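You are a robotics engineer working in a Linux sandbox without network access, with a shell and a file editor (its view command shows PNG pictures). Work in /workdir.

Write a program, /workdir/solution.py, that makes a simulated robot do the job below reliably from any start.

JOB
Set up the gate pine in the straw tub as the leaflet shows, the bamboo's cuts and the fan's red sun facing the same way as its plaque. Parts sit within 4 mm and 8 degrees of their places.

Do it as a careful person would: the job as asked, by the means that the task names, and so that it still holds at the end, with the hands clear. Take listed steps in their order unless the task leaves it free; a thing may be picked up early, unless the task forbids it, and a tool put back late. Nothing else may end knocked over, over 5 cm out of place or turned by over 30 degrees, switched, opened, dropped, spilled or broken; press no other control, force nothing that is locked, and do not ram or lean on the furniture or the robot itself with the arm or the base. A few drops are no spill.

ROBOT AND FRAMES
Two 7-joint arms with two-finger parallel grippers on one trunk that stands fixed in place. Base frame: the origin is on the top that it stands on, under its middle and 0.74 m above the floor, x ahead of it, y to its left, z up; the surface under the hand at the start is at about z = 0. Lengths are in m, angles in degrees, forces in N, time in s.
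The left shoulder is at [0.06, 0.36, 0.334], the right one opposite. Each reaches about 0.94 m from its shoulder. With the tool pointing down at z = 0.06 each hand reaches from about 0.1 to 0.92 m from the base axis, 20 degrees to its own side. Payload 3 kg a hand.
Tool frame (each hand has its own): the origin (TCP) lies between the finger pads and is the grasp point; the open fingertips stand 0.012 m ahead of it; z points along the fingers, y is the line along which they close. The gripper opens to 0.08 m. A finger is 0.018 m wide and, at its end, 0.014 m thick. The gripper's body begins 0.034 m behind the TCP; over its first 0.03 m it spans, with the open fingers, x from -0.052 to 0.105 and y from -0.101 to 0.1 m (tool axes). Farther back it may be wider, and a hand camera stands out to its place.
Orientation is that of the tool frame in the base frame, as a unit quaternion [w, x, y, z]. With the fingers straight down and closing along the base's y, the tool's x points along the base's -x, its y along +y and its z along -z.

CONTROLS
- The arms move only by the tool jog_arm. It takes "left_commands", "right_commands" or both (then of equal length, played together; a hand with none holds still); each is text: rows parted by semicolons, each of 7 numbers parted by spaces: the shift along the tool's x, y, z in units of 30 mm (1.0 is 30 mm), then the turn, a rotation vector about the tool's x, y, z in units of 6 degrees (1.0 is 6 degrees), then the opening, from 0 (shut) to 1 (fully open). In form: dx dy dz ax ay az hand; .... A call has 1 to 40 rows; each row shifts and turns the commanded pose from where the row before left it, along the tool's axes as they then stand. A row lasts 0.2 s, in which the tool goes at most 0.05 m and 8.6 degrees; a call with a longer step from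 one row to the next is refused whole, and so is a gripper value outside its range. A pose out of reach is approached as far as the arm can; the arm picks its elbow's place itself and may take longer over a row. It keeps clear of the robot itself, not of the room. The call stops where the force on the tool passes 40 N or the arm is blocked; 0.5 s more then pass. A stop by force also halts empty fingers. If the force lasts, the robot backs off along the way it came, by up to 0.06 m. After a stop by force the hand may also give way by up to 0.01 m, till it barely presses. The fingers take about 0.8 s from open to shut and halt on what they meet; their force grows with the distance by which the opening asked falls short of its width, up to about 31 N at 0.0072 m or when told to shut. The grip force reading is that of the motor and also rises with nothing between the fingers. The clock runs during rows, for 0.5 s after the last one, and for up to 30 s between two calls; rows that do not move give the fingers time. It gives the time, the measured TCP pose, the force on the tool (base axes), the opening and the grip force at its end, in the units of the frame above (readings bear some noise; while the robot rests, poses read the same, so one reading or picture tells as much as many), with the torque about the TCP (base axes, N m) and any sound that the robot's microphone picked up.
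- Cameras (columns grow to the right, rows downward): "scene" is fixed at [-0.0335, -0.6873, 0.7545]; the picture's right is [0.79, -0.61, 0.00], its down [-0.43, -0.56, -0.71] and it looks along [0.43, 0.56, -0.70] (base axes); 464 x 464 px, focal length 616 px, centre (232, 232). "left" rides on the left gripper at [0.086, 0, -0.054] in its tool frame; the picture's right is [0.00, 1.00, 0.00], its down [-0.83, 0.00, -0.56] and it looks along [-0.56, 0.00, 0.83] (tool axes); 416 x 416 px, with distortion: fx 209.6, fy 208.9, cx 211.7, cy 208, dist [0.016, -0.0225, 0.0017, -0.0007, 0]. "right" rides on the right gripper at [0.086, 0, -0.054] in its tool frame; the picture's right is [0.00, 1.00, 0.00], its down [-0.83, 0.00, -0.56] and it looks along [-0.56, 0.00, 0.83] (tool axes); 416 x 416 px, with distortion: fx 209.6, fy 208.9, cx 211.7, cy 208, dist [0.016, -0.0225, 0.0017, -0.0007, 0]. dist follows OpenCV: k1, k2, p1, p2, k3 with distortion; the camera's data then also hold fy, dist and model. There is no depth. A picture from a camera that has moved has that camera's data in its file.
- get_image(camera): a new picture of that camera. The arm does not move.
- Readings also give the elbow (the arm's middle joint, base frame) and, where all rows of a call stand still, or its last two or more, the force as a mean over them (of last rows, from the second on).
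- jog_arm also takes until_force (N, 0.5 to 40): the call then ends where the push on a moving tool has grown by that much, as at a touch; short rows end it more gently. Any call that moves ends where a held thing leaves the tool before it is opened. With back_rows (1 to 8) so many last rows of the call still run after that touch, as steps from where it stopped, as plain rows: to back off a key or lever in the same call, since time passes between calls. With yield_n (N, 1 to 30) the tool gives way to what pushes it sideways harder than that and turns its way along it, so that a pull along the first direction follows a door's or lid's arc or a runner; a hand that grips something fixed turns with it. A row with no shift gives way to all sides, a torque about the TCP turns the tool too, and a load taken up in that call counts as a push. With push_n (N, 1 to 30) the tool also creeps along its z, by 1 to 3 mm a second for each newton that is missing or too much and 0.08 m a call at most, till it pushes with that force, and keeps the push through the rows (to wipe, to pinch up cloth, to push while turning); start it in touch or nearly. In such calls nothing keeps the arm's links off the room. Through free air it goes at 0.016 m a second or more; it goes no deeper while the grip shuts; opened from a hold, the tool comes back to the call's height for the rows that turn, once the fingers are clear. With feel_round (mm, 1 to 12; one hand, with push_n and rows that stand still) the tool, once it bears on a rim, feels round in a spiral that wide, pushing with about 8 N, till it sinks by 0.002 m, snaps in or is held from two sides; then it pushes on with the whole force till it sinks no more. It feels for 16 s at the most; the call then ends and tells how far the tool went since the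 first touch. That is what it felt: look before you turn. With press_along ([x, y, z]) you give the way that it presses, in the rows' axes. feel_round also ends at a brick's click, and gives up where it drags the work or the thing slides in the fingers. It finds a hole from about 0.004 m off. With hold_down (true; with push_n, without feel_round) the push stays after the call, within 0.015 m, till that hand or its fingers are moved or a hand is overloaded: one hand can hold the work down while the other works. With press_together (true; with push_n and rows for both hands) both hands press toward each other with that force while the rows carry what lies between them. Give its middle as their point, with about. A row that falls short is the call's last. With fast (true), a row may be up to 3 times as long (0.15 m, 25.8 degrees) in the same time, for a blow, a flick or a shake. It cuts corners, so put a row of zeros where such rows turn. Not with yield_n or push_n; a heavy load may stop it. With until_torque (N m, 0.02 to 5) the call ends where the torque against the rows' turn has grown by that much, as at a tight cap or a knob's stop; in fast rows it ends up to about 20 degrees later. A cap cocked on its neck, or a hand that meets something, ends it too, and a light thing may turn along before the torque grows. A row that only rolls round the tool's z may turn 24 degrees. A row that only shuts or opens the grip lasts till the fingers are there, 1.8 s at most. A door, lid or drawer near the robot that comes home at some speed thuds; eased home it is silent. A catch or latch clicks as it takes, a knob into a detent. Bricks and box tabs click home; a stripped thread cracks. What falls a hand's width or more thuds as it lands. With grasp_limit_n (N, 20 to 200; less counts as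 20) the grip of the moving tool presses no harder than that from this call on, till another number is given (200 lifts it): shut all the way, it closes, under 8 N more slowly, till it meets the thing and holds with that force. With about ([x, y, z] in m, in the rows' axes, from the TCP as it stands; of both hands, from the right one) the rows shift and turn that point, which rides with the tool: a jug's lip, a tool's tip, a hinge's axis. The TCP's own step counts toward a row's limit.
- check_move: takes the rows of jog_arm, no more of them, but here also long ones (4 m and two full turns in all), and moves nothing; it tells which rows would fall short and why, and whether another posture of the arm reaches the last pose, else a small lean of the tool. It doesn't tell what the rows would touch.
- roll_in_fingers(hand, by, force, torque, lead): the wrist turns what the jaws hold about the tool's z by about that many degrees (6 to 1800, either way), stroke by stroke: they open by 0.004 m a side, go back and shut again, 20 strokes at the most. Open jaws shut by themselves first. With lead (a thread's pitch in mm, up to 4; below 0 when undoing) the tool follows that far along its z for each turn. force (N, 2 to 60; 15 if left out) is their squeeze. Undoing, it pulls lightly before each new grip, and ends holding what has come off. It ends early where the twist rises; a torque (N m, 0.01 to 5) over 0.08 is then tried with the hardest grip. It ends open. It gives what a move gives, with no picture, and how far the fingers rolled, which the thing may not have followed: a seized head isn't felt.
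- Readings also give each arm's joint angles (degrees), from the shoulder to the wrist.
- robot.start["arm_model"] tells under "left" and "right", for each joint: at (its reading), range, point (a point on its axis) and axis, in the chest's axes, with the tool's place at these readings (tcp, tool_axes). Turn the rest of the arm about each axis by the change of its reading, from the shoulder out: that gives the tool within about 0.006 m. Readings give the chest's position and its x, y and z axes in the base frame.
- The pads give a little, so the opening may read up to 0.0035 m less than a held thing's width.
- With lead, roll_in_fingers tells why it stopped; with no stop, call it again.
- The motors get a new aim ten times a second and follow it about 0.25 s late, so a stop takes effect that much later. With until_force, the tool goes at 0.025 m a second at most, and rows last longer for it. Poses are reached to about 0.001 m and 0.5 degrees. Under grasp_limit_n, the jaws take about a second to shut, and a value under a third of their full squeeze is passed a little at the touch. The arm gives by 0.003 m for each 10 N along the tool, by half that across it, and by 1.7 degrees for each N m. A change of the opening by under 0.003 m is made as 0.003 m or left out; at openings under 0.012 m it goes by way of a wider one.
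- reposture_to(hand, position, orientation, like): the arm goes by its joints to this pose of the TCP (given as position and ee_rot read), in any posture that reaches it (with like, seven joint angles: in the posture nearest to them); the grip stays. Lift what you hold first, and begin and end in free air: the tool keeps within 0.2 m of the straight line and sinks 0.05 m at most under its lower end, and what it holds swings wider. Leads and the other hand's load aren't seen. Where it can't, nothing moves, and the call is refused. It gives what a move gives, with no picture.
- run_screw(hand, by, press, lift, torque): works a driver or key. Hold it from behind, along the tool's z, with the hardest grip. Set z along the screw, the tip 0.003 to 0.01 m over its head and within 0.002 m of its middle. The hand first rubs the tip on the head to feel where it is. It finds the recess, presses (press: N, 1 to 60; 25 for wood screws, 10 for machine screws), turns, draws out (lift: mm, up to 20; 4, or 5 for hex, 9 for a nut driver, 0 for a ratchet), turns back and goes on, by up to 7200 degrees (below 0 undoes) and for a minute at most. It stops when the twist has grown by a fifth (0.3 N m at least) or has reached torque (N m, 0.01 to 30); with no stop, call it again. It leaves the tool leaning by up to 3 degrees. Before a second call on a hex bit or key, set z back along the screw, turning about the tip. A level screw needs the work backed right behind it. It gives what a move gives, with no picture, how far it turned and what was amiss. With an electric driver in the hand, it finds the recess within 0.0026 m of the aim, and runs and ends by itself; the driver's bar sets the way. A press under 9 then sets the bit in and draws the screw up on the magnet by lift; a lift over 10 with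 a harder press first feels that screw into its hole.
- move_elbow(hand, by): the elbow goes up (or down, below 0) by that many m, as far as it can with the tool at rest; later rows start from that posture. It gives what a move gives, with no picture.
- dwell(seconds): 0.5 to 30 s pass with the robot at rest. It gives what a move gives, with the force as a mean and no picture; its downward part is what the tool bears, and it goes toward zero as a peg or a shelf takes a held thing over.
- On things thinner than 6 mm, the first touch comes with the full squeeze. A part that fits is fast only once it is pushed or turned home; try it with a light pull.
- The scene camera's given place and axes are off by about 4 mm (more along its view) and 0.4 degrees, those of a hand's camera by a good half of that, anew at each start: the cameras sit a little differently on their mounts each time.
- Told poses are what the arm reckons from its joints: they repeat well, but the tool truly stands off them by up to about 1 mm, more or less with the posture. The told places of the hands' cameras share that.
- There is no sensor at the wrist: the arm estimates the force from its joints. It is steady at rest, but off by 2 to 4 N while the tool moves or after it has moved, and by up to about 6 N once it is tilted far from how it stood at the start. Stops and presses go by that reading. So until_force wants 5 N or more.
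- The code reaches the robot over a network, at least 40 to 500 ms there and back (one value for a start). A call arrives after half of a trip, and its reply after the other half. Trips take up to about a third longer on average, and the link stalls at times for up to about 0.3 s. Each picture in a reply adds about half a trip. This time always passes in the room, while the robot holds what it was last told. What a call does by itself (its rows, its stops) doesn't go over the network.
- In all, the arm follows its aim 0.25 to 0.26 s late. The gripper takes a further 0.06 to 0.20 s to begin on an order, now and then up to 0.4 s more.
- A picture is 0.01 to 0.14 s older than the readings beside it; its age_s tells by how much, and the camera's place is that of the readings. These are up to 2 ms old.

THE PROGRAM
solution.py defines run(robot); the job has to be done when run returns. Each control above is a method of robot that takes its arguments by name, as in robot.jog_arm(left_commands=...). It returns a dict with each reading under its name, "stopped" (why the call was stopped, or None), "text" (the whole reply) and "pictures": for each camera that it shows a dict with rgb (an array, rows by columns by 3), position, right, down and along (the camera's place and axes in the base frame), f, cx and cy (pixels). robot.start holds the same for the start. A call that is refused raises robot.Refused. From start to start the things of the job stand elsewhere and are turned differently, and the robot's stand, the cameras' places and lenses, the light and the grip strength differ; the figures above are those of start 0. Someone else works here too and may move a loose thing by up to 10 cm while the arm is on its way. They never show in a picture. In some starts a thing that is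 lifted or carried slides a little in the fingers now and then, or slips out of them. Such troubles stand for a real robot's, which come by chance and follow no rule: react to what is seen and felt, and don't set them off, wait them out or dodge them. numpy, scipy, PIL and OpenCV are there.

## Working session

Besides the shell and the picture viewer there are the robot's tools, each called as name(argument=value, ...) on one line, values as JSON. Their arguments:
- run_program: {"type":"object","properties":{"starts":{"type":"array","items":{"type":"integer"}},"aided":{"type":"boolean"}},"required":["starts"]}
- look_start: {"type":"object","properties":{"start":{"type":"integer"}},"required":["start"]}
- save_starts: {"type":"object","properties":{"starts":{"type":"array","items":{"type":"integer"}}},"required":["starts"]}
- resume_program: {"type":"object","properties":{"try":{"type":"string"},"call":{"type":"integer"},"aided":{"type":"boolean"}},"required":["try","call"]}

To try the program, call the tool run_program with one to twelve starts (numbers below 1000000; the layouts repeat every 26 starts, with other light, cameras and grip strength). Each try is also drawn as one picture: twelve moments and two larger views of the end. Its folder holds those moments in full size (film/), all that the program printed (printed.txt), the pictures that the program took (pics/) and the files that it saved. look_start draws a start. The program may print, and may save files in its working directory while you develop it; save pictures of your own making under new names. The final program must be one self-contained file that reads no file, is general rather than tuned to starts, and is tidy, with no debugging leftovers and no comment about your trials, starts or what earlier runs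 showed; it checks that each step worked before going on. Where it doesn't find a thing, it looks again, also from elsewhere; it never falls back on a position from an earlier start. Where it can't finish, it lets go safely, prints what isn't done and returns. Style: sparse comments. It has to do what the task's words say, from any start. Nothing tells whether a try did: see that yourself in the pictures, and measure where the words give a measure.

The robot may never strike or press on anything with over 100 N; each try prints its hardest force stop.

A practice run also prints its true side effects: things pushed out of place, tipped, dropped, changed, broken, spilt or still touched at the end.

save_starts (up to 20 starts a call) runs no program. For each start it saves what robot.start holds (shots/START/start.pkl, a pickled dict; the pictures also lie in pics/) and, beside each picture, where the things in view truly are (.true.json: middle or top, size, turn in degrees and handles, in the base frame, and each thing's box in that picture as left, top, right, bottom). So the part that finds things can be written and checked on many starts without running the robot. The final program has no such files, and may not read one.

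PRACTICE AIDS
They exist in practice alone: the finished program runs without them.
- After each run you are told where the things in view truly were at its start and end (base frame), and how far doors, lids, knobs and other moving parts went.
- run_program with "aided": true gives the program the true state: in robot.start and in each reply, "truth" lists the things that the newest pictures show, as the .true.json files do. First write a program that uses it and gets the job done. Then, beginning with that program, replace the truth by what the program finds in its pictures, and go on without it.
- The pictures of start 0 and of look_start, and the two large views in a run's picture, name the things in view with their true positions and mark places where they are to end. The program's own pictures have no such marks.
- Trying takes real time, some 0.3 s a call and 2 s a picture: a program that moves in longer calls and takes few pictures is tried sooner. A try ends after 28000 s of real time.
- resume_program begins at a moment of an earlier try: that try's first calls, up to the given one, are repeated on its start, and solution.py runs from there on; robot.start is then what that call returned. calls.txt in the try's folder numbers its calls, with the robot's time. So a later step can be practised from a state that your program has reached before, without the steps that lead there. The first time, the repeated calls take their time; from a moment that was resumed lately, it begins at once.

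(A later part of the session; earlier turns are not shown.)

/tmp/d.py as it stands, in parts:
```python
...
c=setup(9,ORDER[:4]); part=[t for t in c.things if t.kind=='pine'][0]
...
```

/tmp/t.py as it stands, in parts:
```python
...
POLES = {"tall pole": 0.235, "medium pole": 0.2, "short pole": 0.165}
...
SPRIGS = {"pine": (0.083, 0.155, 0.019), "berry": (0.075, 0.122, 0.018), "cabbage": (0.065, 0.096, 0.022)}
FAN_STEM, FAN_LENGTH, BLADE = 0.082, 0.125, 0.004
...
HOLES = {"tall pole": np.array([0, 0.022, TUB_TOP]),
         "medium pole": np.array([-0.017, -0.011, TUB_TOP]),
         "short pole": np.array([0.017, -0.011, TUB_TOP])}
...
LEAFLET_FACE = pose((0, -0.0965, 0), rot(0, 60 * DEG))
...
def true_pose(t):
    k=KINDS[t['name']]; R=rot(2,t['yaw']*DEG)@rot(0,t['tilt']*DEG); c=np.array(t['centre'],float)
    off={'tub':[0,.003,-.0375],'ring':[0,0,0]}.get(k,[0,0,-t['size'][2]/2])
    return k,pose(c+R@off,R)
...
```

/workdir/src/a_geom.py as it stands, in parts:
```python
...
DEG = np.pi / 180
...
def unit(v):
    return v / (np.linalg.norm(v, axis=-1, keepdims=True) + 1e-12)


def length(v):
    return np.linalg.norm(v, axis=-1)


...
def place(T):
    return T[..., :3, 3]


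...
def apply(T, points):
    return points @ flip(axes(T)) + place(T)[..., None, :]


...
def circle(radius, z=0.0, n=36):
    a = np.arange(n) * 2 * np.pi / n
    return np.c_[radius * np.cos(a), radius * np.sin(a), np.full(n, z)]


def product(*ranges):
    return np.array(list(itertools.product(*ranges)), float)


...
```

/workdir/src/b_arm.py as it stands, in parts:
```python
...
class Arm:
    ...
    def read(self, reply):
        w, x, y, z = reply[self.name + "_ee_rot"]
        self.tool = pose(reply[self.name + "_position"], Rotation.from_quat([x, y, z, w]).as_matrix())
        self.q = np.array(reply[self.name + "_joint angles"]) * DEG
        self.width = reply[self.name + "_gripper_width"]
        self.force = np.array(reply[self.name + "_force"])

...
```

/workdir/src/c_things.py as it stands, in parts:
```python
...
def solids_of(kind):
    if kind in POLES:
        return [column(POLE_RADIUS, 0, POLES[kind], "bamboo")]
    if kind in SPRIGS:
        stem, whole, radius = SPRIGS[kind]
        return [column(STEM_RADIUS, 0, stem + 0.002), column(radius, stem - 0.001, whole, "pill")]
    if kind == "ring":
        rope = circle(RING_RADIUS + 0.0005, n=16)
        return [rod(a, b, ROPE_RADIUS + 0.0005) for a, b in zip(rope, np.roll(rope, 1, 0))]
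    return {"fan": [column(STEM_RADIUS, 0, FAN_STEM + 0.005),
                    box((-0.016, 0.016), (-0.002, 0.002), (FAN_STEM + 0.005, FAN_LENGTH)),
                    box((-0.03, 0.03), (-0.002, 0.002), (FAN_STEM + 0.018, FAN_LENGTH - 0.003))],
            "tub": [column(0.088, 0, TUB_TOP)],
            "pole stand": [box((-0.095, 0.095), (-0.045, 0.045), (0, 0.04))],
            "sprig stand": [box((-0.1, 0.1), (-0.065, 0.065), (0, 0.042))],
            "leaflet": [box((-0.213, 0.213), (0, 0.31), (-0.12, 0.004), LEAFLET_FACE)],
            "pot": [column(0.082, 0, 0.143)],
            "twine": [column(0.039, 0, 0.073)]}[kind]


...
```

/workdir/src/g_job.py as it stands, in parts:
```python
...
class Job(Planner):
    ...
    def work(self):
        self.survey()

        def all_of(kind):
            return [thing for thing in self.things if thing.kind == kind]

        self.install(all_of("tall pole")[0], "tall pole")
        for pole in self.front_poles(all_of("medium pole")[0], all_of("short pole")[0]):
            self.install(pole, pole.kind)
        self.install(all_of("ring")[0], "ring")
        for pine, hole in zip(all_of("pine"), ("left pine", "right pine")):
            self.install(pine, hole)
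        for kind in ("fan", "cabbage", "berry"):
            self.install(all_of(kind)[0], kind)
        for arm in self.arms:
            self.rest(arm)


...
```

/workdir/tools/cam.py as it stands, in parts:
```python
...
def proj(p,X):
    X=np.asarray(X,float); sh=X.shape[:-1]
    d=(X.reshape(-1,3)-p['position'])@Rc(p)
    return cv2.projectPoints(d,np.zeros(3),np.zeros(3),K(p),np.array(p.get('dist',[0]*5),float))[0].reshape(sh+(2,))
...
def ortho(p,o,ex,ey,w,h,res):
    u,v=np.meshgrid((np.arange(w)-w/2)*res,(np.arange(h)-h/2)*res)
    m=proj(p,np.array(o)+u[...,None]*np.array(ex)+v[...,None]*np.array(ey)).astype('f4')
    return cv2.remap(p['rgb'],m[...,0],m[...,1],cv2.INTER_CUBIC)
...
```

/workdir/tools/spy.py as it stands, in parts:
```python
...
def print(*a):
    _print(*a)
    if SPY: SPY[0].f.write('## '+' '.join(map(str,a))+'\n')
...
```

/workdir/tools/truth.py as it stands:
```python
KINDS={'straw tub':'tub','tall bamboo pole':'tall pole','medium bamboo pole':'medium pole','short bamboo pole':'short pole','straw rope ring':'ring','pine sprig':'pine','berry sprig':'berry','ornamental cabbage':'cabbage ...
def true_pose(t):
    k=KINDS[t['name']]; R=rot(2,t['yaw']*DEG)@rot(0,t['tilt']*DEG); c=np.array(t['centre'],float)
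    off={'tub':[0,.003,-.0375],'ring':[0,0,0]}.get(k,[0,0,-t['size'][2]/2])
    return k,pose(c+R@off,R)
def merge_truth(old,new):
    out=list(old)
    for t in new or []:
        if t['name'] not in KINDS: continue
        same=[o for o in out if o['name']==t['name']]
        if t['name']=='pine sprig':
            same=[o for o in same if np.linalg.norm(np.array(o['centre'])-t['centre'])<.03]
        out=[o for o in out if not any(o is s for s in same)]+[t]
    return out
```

View /workdir/view/a.png

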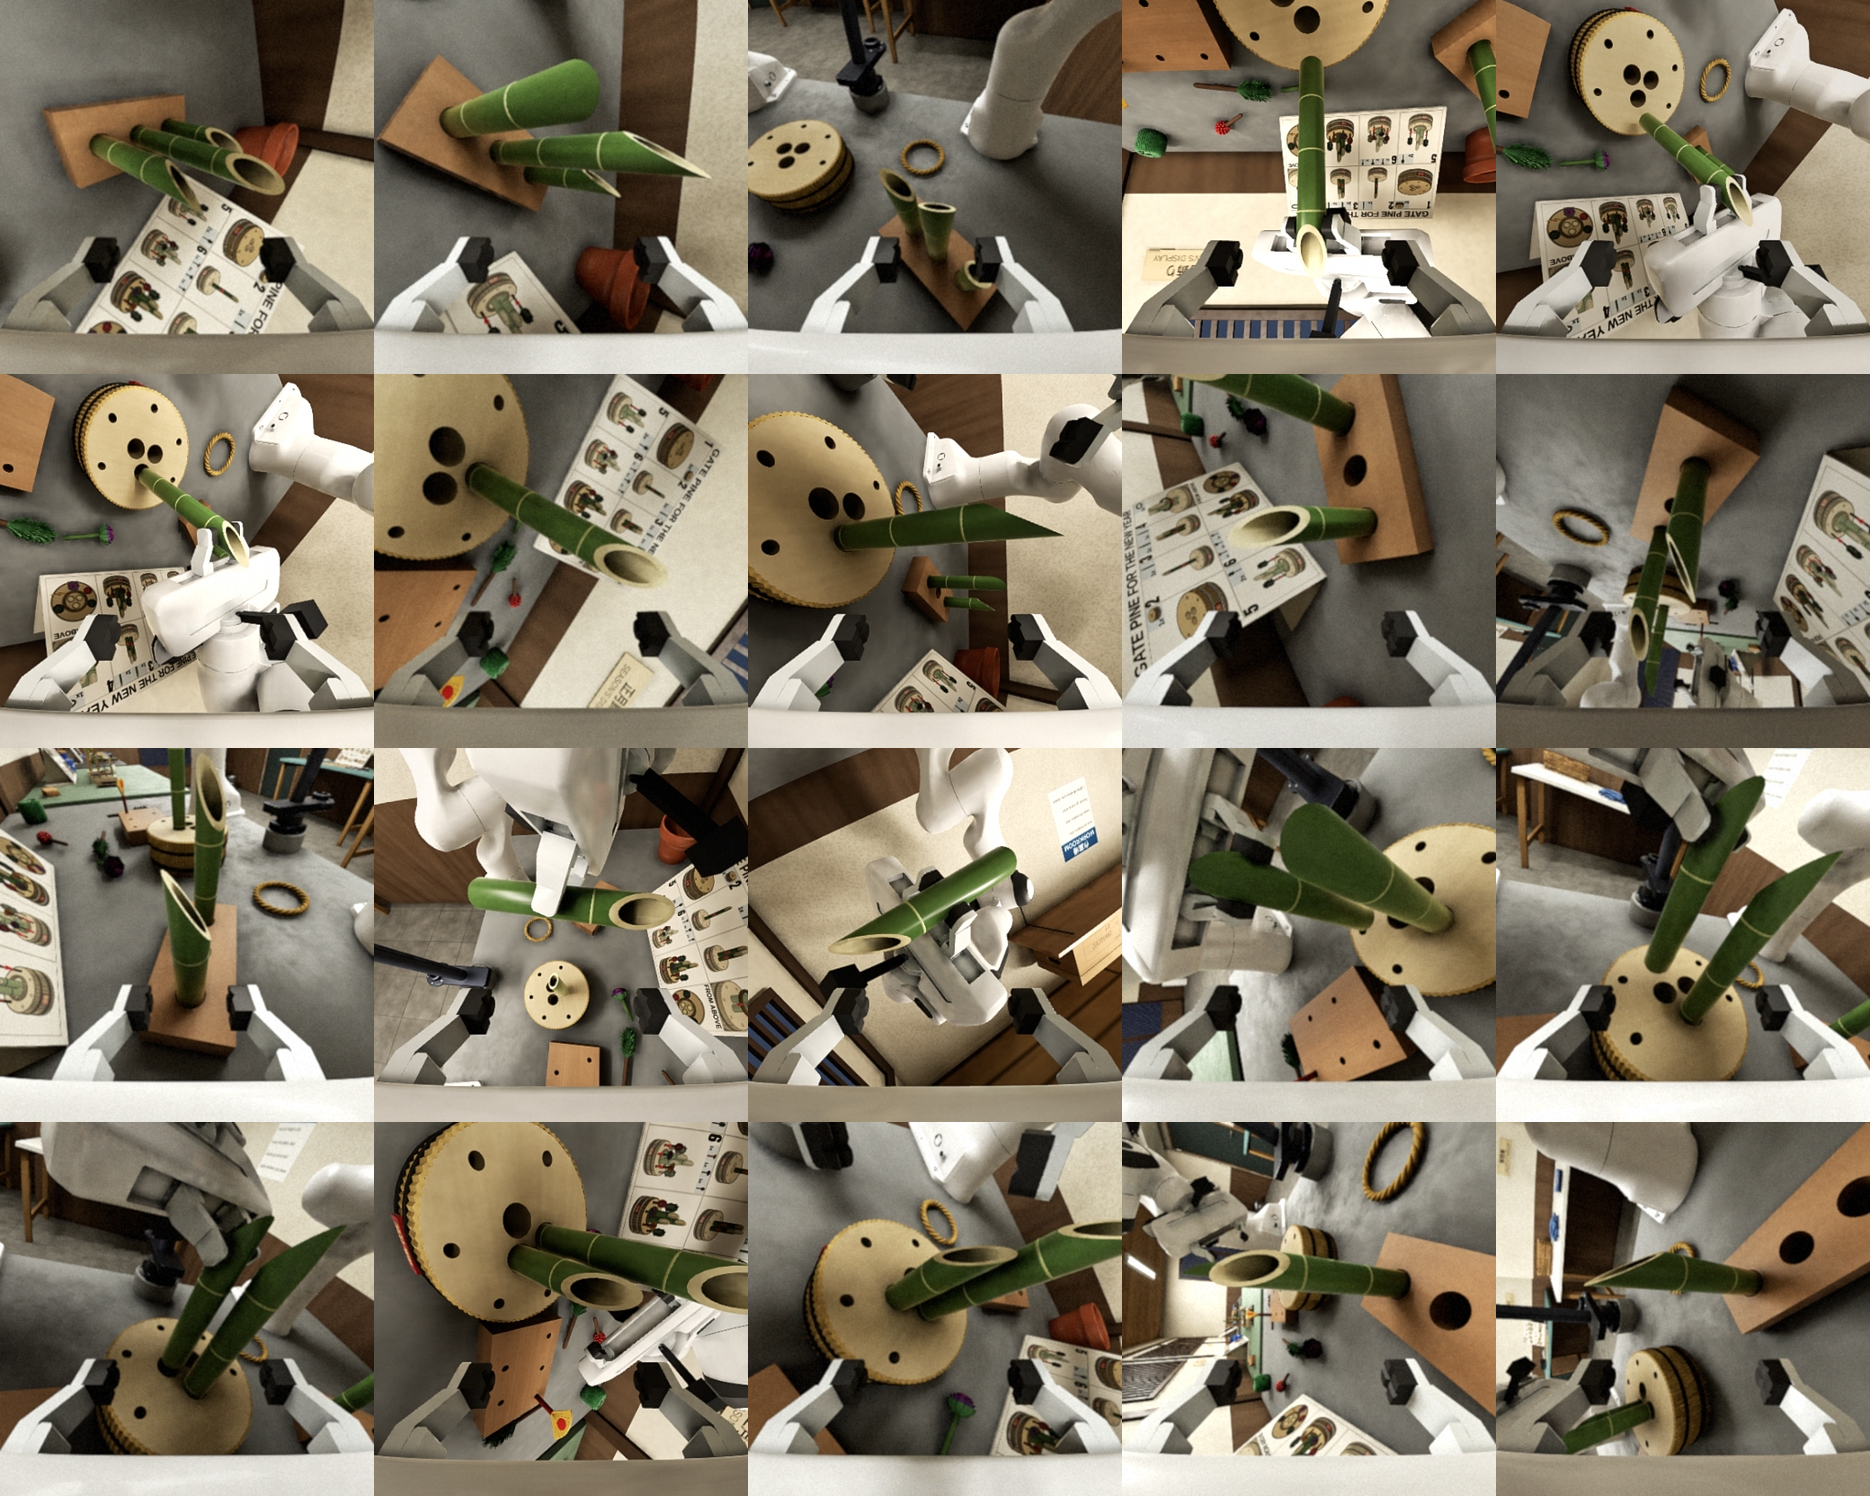

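View /workdir/view/b.png

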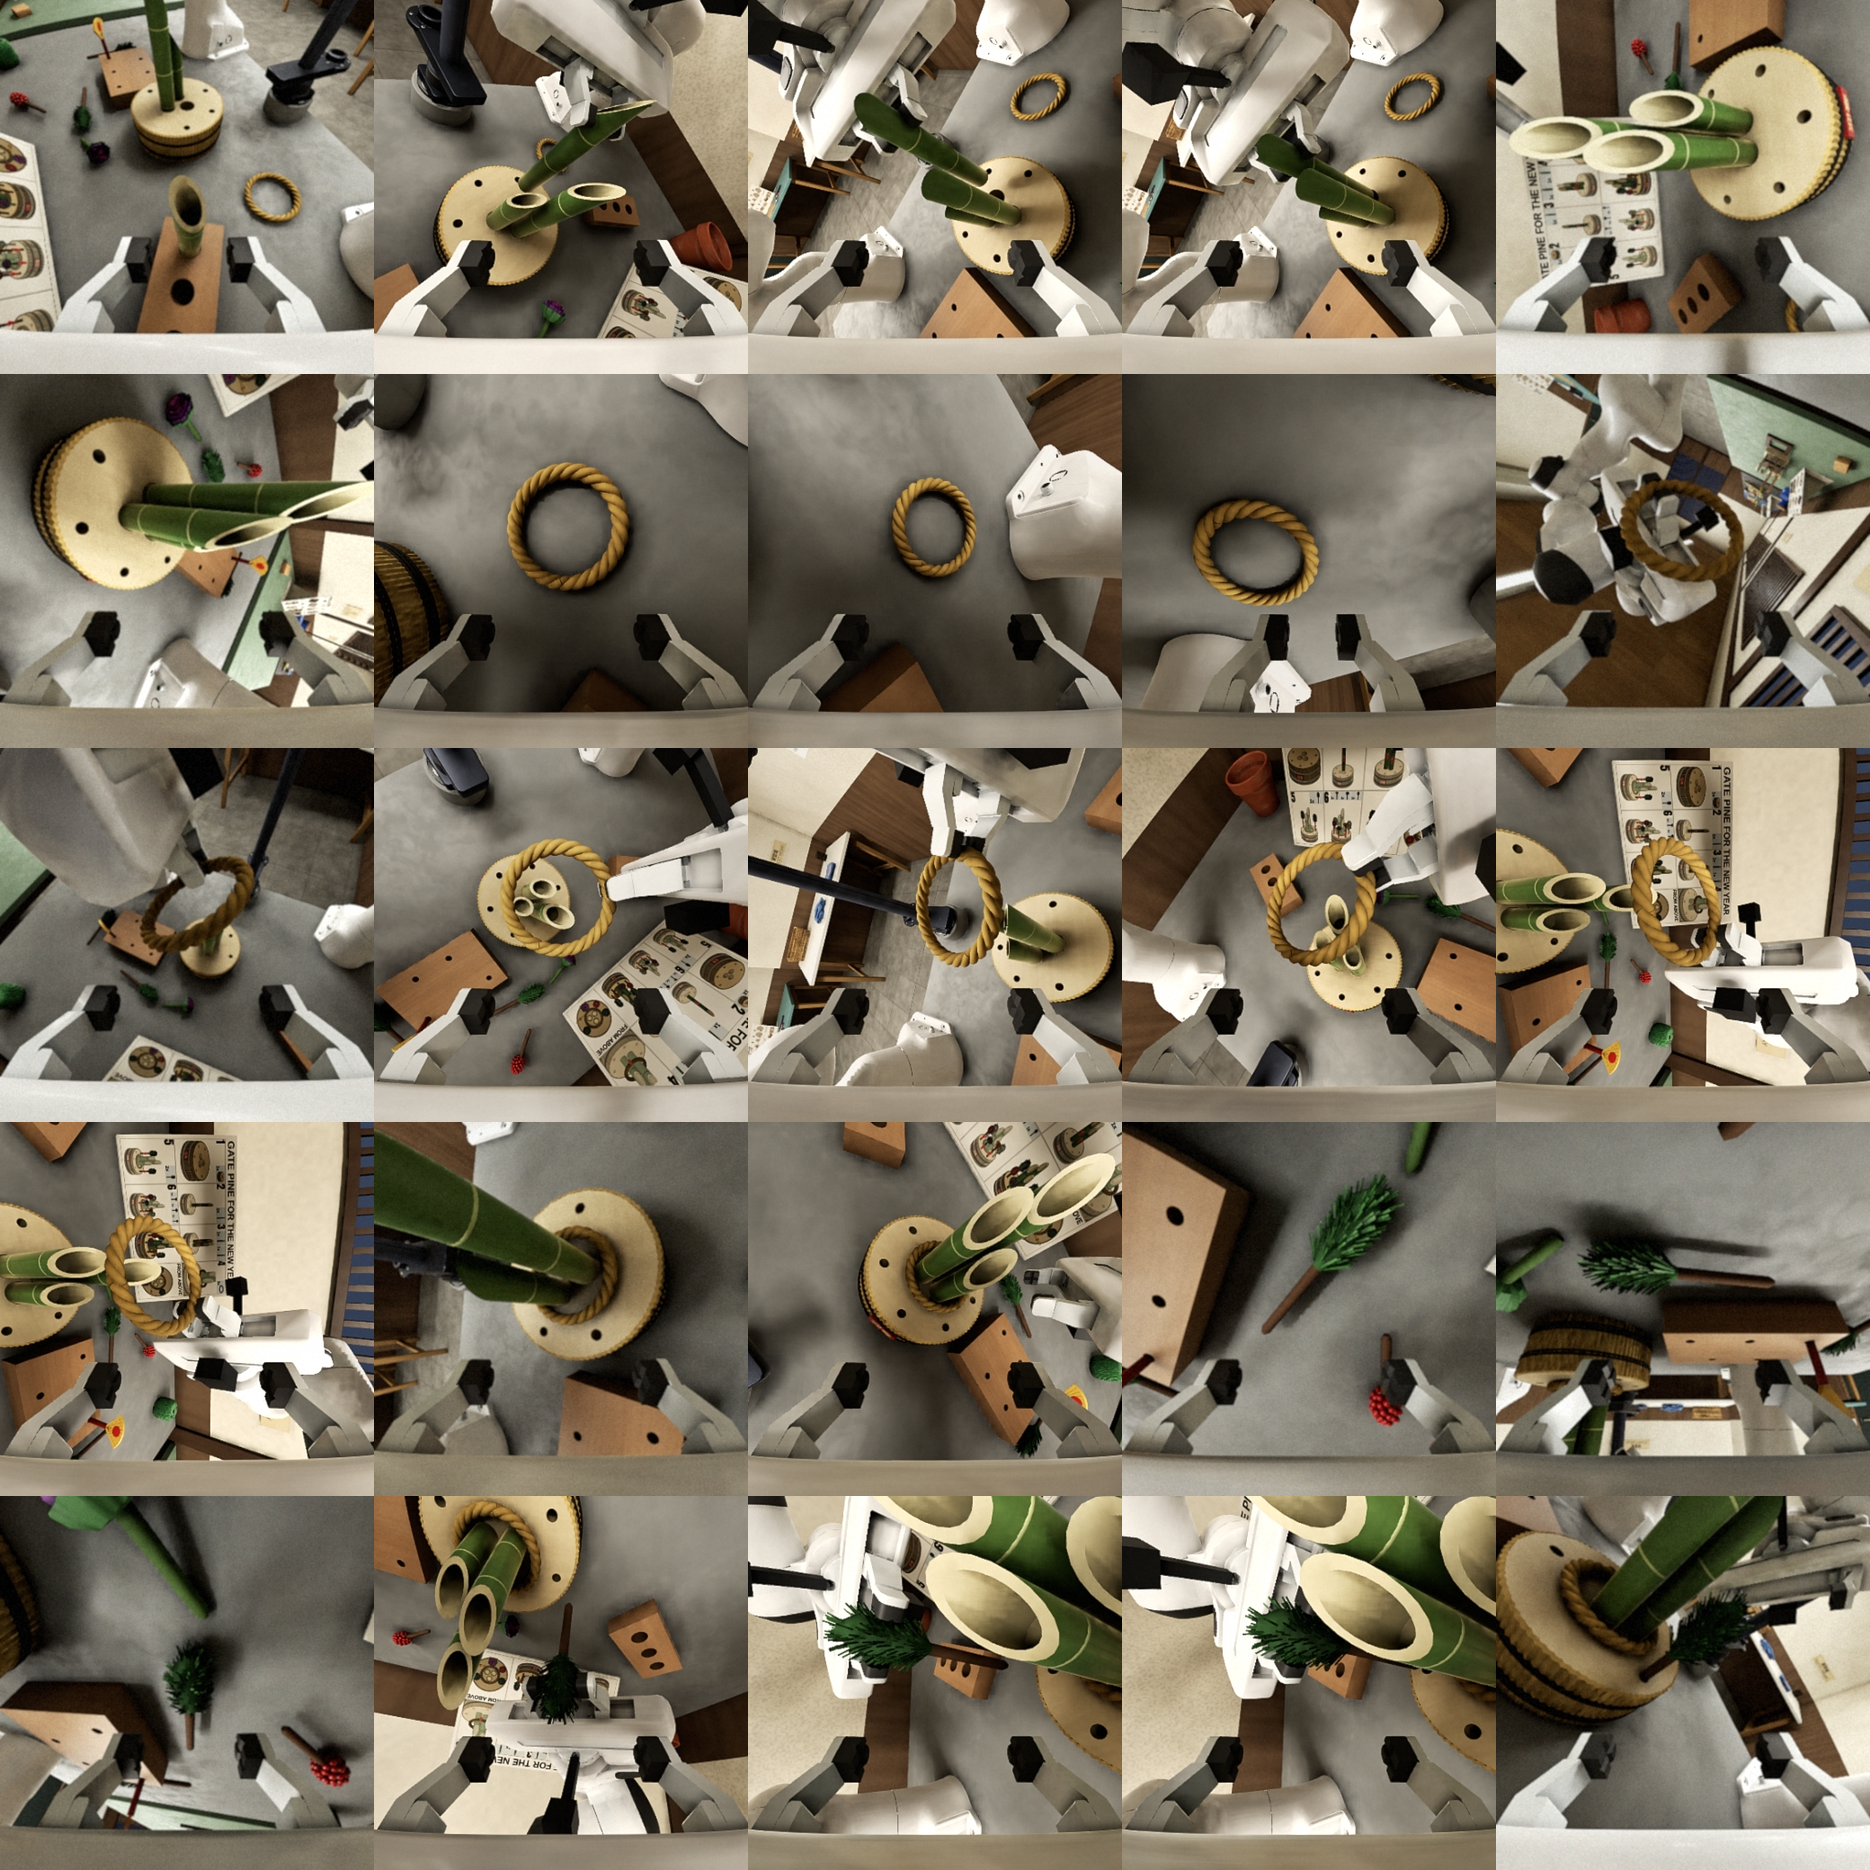

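```bash
cd /workdir
cat > tools/lib.py <<'E'
import pickle,glob,sys,time,os
for _f in ['src/a_geom.py','src/b_arm.py','src/c_things.py','tools/truth.py']+(['src/d_vision.py'] if os.path.exists('/workdir/src/d_vision.py') else []): exec(compile(open('/workdir/'+_f).read(),_f,'exec'))
class Any:
    def __init__(s,*a): pass
class U(pickle.Unpickler):
    def find_class(s,m,n):
        try: return super().find_class(m,n)
        except Exception: return Any
def load(f): return U(open(f,'rb')).load()
def mosaic(ims,cols,name):
    h=max(i.shape[0] for i in ims); w=max(i.shape[1] for i in ims); W=np.zeros((h*((len(ims)+cols-1)//cols),w*cols,3),np.uint8)
    for k,i in enumerate(ims): W[k//cols*h:k//cols*h+i.shape[0],k%cols*w:k%cols*w+i.shape[1]]=i
    cv2.imwrite('/workdir/view/'+name+'.png',W[...,::-1])
E
cat > /tmp/wb.py <<'E'
exec(open('/workdir/tools/lib.py').read())
for f in sorted(glob.glob('/workdir/runs/*/data.pkl')):
    d=load(f)
    if not isinstance(d,dict) or 'log' not in d: continue
    print(f.split('/')[-2],len(d['log']),d['log'][0].keys() if '30' in f else '')
    for arm in('left','right'):
        o=[]
        for e in [e for e in d['log'] if e['arm']==arm][:9]:
            a=e['pic']['rgb'][:270].astype(float)+4; a=cv2.blur(a,(5,5)); c=np.log(a[...,[0,2]]/a[...,1:2]).reshape(-1,2); g=a[...,1].ravel()
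            m=np.array([.03,-.08])
            for r in (.15,.1,.06,.04,.04): k=(length(c-m)<r)&(g>50)&(g<200); m=c[k].mean(0)
            o.append('%3d,%4d/%3d'%(*(m*100),np.median(g[k])))
        print('  ',arm[0],' '.join(o))
print(d['log'][0]['pic'].keys())
E
python3 /tmp/wb.py
```

```text
009_start30 26 dict_keys(['tag', 'arm', 'pic', 'truth', 'tool', 'q', 'width'])
   l   1,  -8/120   2,  -9/ 89   1,  -7/106   1,  -7/114   0,  -7/120   2,  -9/ 99   2,  -9/ 88   1,  -8/102   0,  -6/120
   r   4,  -7/148   5,  -9/129   5, -10/115   4,  -9/139   4,  -8/136   5, -10/123   4,  -9/119   4,  -9/111   4,  -7/141
009_start33 26 
   l   4,  -7/107   5,  -9/ 80   3,  -7/122   3,  -6/133   3,  -6/106   3,  -6/120   6, -12/ 83   3,  -7/109   2,  -5/119
   r   2,  -6/125   3,  -7/139   3,  -8/127   2,  -6/140   3,  -7/126   2,  -6/127   2,  -5/148   2,  -5/154   3,  -7/148
009_start35 26 
   l   1,  -5/113   2,  -7/ 94   0,  -4/132   0,  -3/157   0,  -3/135   1,  -4/121   2,  -6/109   3,  -8/ 88   3,  -9/ 75
   r   2,  -6/125   3,  -7/119   3,  -7/116   2,  -6/136   2,  -6/124   2,  -6/131   2,  -5/107   2,  -5/161   2,  -6/132
009_start37 26 
   l   5, -10/133   7, -12/ 92   5, -10/126   5,  -9/125   5,  -9/131   6, -11/106   6, -11/101   5, -10/112   4,  -8/142
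   r   0,  -6/162   0,  -6/140   1,  -7/124   0,  -6/154   0,  -6/137   1,  -7/133   0,  -6/124   0,  -7/121   0,  -6/136
009_start39 26 
   l   4,  -9/143   6, -11/ 87   4,  -9/123   3,  -8/126   4, -10/100   3,  -8/131   5, -11/101   3,  -7/135   2,  -6/142
   r   7,  -9/147   8, -11/124   9, -12/114   8, -11/149   8, -10/135   8, -10/131   7,  -8/175   7,  -9/142   8, -11/121
009_start42 26 
   l   3,  -7/127   4,  -7/ 97   3,  -6/108   3,  -6/108   3,  -6/103   3,  -6/122   3,  -7/109   3,  -6/124   2,  -4/144
   r   3,  -6/148   4,  -7/141   5,  -9/112   4,  -7/122   4,  -7/ 99   4,  -7/126   3,  -6/140   3,  -6/141   4,  -8/105
009_start46 26 
   l   0,  -6/107   2,  -9/ 84   0,  -6/130  -1,  -5/141  -1,  -4/140  -1,  -4/145   1,  -9/ 88   1,  -8/ 97   0,  -5/134
   r   4,  -8/140   5,  -9/127   5, -10/117   4,  -7/132   3,  -6/172   4,  -7/147   4,  -8/115   4,  -9/115   5,  -9/119
009_start49 26 
   l   0,  -5/108   1,  -8/ 84   0,  -6/114   0,  -5/111   0,  -5/109   0,  -6/ 96   1,  -9/ 81   0,  -5/118   0,  -5/117
   r   2,  -7/127   3,  -8/127   3,  -8/120   3,  -8/126   2,  -7/142   3,  -7/130   3,  -7/146   3,  -7/134   2,  -6/142
012_start56 115 
   l   2,  -8/132   3,  -9/ 97   2,  -8/113   2,  -8/117   2,  -7/125   1,  -6/147   2,  -9/ 98   3,  -9/111   2,  -7/113
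   r  -5,  -2/155  -5,  -3/141  -4,  -4/127  -5,  -3/151  -5,  -2/142  -5,  -2/155  -3,  -5/100  -2,  -8/124  -2,  -8/110
014_start52 89 
   l   2,  -9/133   3, -10/103   2,  -9/120   2,  -8/121   2,  -7/122   2,  -9/109   3, -10/109   2,  -9/109   3, -10/102
   r   4,  -9/151   5, -10/122   5, -11/112   4, -10/127   4,  -9/141   4, -10/124   5, -12/110   5, -11/105   4, -10/115
014_start53 79 
   l   5,  -6/111   5,  -7/ 97   4,  -6/131   4,  -5/144   5,  -6/133   6,  -8/ 87   5,  -7/110   4,  -5/124   4,  -5/142
   r   4,  -6/154   4,  -7/131   4,  -7/146   4,  -6/144   3,  -6/154   4,  -7/130   8, -14/ 84   6, -10/119   7, -12/134
014_start59 97 
   l  13, -10/147  15, -13/108  12,  -9/159  12,  -9/156  12,  -9/146  11,  -8/176  13, -11/135  12, -10/148  14, -13/132
   r   2,  -3/118   3,  -5/125   3,  -5/130   2,  -4/142   2,  -3/162   2,  -4/146   4,  -7/ 98   4,  -7/114   4,  -7/ 97
014_start64 96 
   l   5,  -8/130   6, -10/ 90   5,  -9/109   5,  -8/121   4,  -7/123   5,  -8/125   5,  -9/ 98   5,  -7/122   5,  -7/147
   r   4,  -5/159   5,  -6/128   6,  -7/116   5,  -5/137   4,  -5/152   5,  -6/132   7, -10/ 90   7,  -8/112   6,  -7/120
dict_keys(['position', 'right', 'down', 'along', 'f', 'cx', 'cy', 'fy', 'dist', 'model', 'age_s', 'rgb'])
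```

```bash
cd /workdir && cat > /tmp/crops.py <<'E'
exec(open('/workdir/tools/lib.py').read()); exec(open('/workdir/tools/cam.py').read().replace('def load','def _load'))
ims=[]
for kind in ('fan','cabbage','berry','pine'):
    c=[]
    for f in sorted(glob.glob('/workdir/runs/01[24]*/data.pkl')):
        for e in load(f)['log']:
            if e['tag'].split()[-1]!=kind or e['tag'].startswith('stays'): continue
            for k,T,done,held in e['things']:
                if k!=kind or T is None: continue
                L=FAN_LENGTH if k=='fan' else SPRIGS[k][1]; mid=place(T)+T[:3,2]*L/2; p=e['pic']; w=mid-p['position']
                if length(w)>.2 or abs(unit(w)@T[:3,2])>.55 or unit(w)@p['along']<.9: continue
                ex=unit(np.cross(w,T[:3,2])); c.append(ortho(p,mid,ex,-T[:3,2],200,400,.00045))
    ims+=[c[i] for i in np.linspace(0,len(c)-1,9).astype(int)]
mosaic(ims,9,'a')
E
python3 /tmp/crops.py
```

```text
(no output)
```

View /workdir/view/a.png

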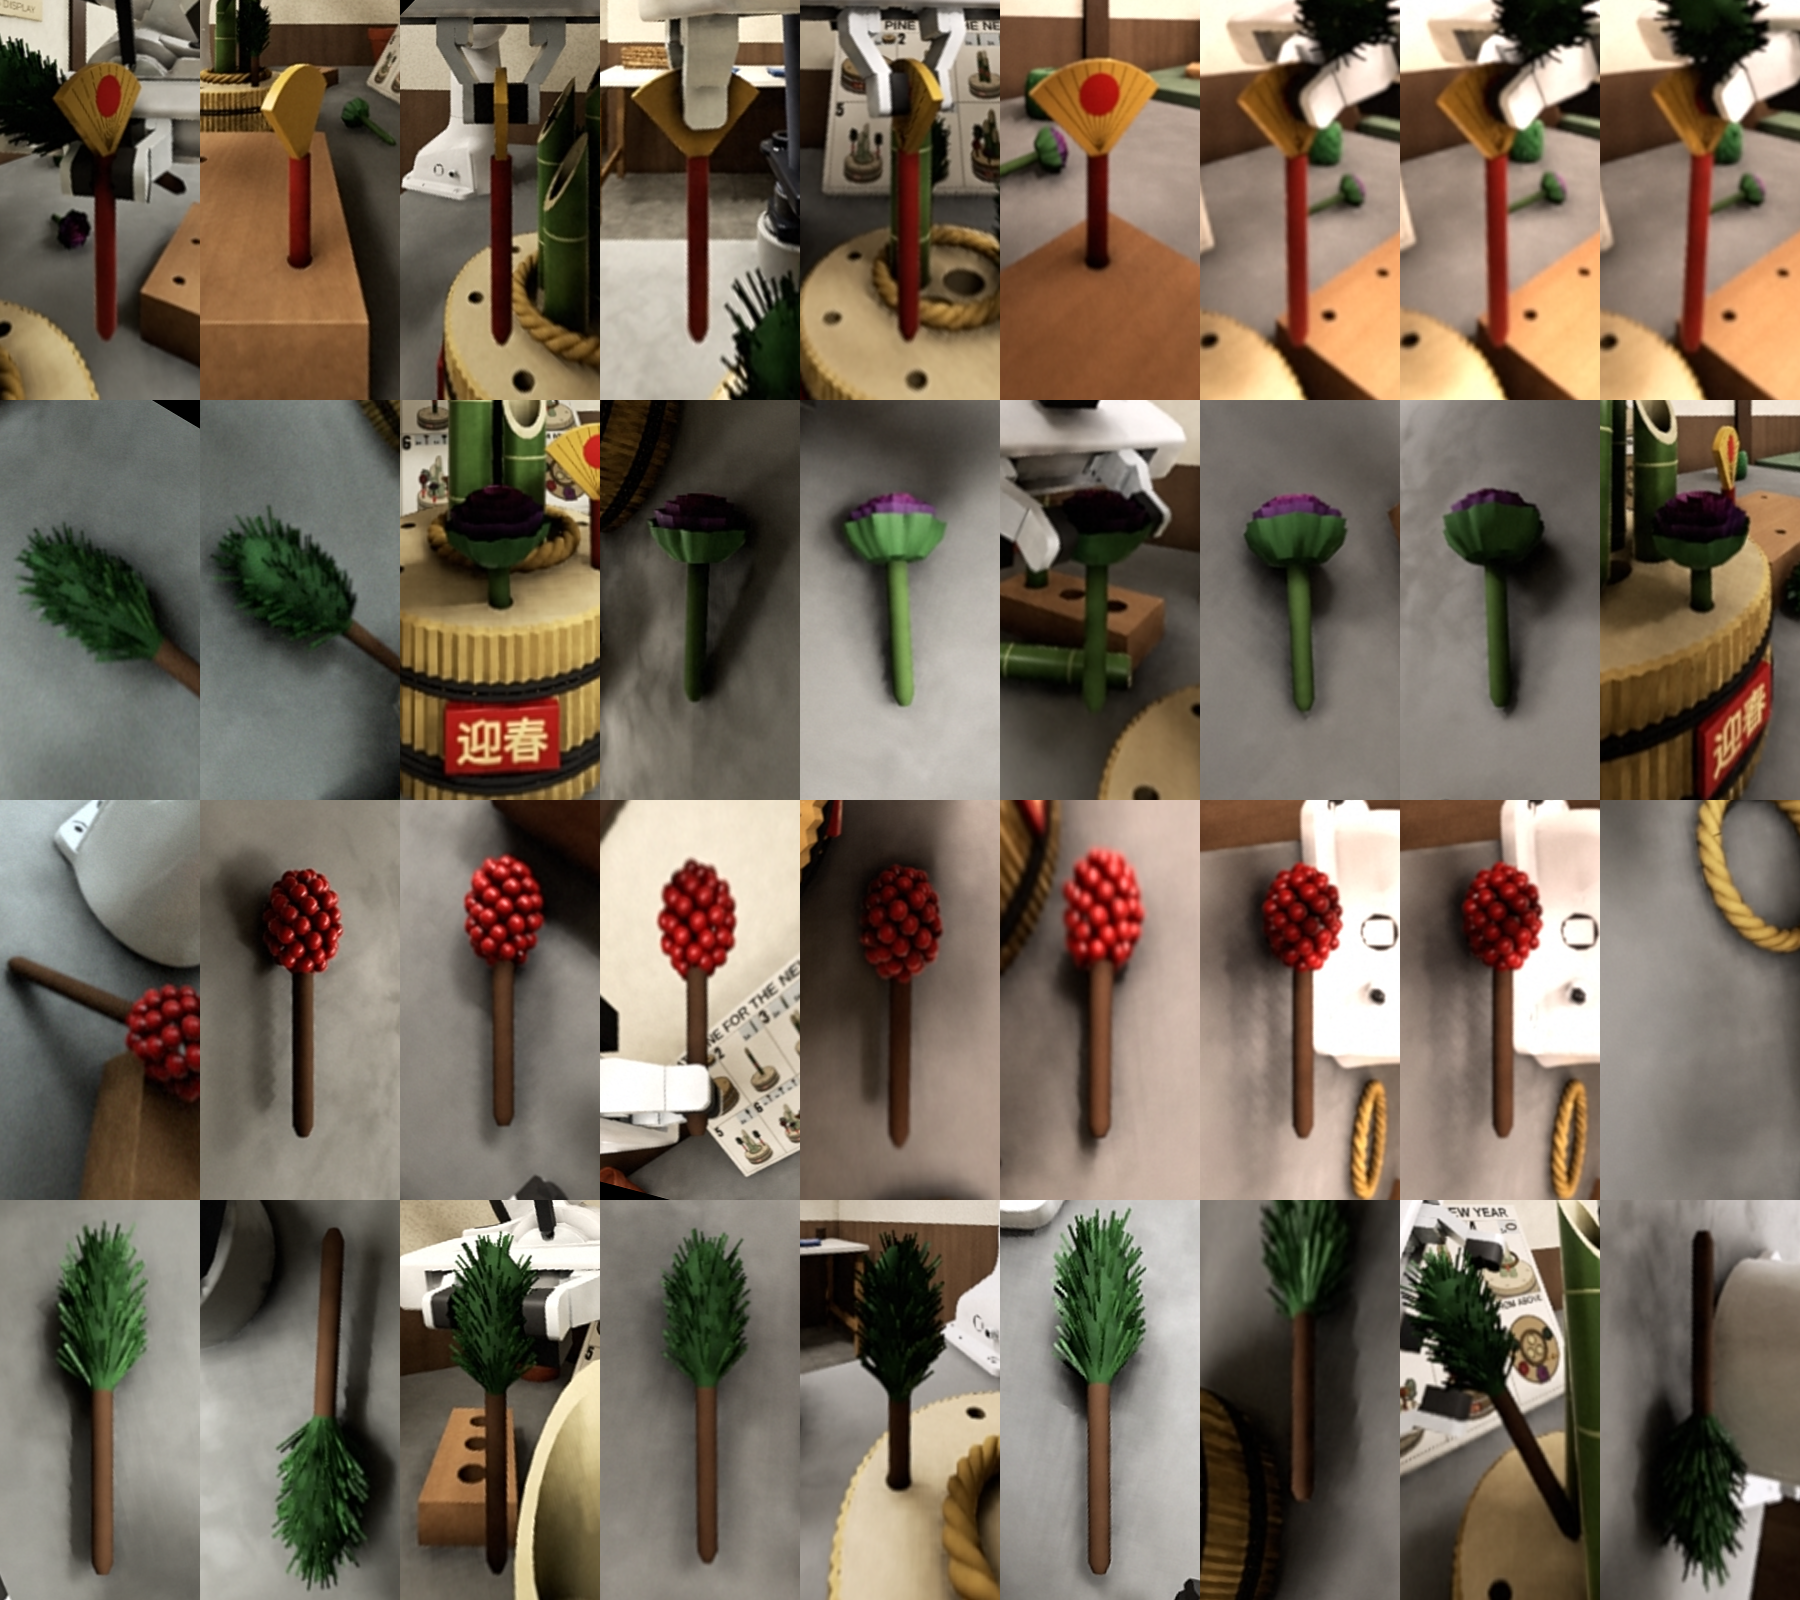

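```bash
cd /workdir && cat > /tmp/col.py <<'E'
exec(open('/workdir/tools/lib.py').read()); exec(open('/workdir/tools/cam.py').read().replace('def load','def _load'))
import collections
S=collections.defaultdict(list)
def ax(a,b): return np.linspace(a,b,12)[:,None]*Z
PTS={'pine':[('brown',ax(.01,.07)),('pine',ax(.095,.14))],'berry':[('brown',ax(.01,.06)),('berry',ax(.085,.11))],'cabbage':[('cabstem',ax(.01,.05)),('cabhead',ax(.07,.09))],
 'fan':[('fanstem',ax(.05,.078)),('gold',np.array([[s*x,0,z] for s in(1,-1) for x,z in((.016,.108),(.02,.112),(.008,.095),(.013,.117))]))],'tall pole':[('bamboo',ax(.06,.17))],'ring':[('rope',circle(.045,n=16))],
 'tub':[('top',circle(.05,.075,16)),('bighole',np.array([HOLES[k] for k in POLES]))],'pole stand':[('wood',product((-.08,-.028,.028,.08),(-.03,.03),(.04,)))],'sprig stand':[('wood',product((-.04,.035),(-.05,0,.05),(.042,)))],
 'pot':[('pot',ax(.03,.1))],'twine':[('twine',ax(.02,.05))],'leaflet':[('paper',apply(LEAFLET_FACE,product((-.206,.206),np.linspace(.02,.28,8),(0,))))]}
for f in sorted(glob.glob('/workdir/runs/*/data.pkl')):
    d=load(f)
    if not isinstance(d,dict) or 'log' not in d: continue
    gain={}
    for e in d['log']:
        a=e['pic']['rgb'].astype(float)
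        if e['arm'] not in gain:
            b=cv2.blur(a[:270],(5,5))+4; c=np.log(b/b[...,1:2]).reshape(-1,3); g=b[...,1].ravel(); m=np.array([.03,0,-.08])
            for r in (.2,.1,.06,.04,.04): k=(length(c-m)<r)&(g>50)&(g<200); m=c[k].mean(0)
            gain[e['arm']]=np.exp(-m)
        a=cv2.GaussianBlur(a*gain[e['arm']],(0,0),.7)
        ths=[(k,T) for k,T,_,_ in e['things']] if e.get('things') else [true_pose(t) for t in e['truth']]
        for k,T in ths:
            small=k in SPRIGS or k in('fan','ring','tall pole')
            if T is None or (small and k not in e['tag']) or (not small and e['tag'][:3] not in('sur','cal','tub')): continue
            for name,P in PTS.get(k,[]):
                W=apply(T,P); uv=proj(e['pic'],W); ok=(unit(W-e['pic']['position'])@e['pic']['along']>.6)&(uv>0).all(1)&(uv[:,0]<415)&(uv[:,1]<265)
                S[name]+=list(a[uv[ok,1].round().astype(int),uv[ok,0].round().astype(int)])
ims=[]
for n,v in S.items():
    v=np.array(v); A,B=v[:,0]-(v[:,1]+v[:,2])/2,(v[:,1]-v[:,2])*.866; hue=np.arctan2(B,A)/DEG; val=v.max(1); sat=np.hypot(A,B)/(val+10)
    im=np.full((400,400,3),255,np.uint8)
    for x in range(-90,181,30): cv2.line(im,(int((x+100)*1.4),0),(int((x+100)*1.4),199),(200,200,200) if x else (0,0,255))
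    for s in np.arange(0,1,.2): cv2.line(im,(0,int(199-s*200)),(400,int(199-s*200)),(200,200,200)); cv2.line(im,(0,int(399-s*200)),(400,int(399-s*200)),(200,200,200))
    for x in range(0,256,50): cv2.line(im,(int(x*1.5),200),(int(x*1.5),399),(200,200,200))
    for h,s,w,c in zip(hue,sat,val,v):
        c=tuple(int(x) for x in c.clip(0,255)); cv2.circle(im,(int((h+100)*1.4),int(199-s*200)),1,c,-1); cv2.circle(im,(int(w*1.5),int(399-s*200)),1,c,-1)
    cv2.putText(im,n,(5,20),0,.7,(255,0,0),2); cv2.rectangle(im,(0,0),(399,399),(0,0,0)); ims.append(im)
    k=sat>.15
    if k.sum()>3: print(n,len(v),'hue',np.percentile(hue[k],[5,25,50,75,95]).round(),'sat',np.percentile(sat[k],[5,25,50,75,95]).round(2),'val',np.percentile(val[k],[5,50,95]).round())
mosaic(ims,4,'a')
E
python3 /tmp/col.py
```

```text
paper 504 hue [-159. -156. -154. -152.  -55.] sat [0.15 0.16 0.17 0.17 0.17] val [217. 279. 282.]
wood 946 hue [27. 28. 29. 30. 81.] sat [0.28 0.35 0.38 0.41 0.48] val [ 57. 155. 203.]
pot 158 hue [ 1.  8. 14. 15. 15.] sat [0.23 0.56 0.61 0.63 0.65] val [  4.  89. 127.]
twine 207 hue [117. 119. 121. 122. 123.] sat [0.4  0.42 0.43 0.45 0.49] val [ 37.  92. 128.]
top 2155 hue [38. 44. 45. 46. 48.] sat [0.15 0.16 0.17 0.21 0.31] val [141. 206. 236.]
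bighole 413 hue [20. 26. 31. 36. 39.] sat [0.24 0.35 0.45 0.51 0.55] val [ 5. 25. 87.]
bamboo 575 hue [56. 72. 82. 87. 91.] sat [0.36 0.43 0.45 0.48 0.55] val [ 33.  72. 130.]
rope 1504 hue [35. 37. 39. 41. 45.] sat [0.33 0.46 0.5  0.55 0.63] val [ 55. 145. 205.]
brown 2574 hue [ 16.  22.  24.  28. 111.] sat [0.21 0.37 0.42 0.47 0.53] val [ 13.  55. 125.]
pine 1984 hue [ 23. 108. 111. 114. 117.] sat [0.25 0.36 0.41 0.44 0.5 ] val [ 8. 41. 99.]
berry 600 hue [-1.  0.  1.  1. 20.] sat [0.47 0.67 0.76 0.81 0.85] val [ 24.  82. 188.]
cabstem 624 hue [-24.  69.  86.  91.  96.] sat [0.25 0.37 0.41 0.47 0.53] val [ 11.  46. 158.]
cabhead 616 hue [-71. -41.  21. 105. 116.] sat [0.21 0.35 0.42 0.48 0.59] val [  5.  36. 149.]
fanstem 778 hue [ 2.  4.  5.  9. 40.] sat [0.4  0.66 0.73 0.75 0.78] val [ 30.  65. 134.]
gold 519 hue [35. 37. 39. 41. 52.] sat [0.28 0.54 0.6  0.63 0.66] val [ 54. 116. 224.]
```

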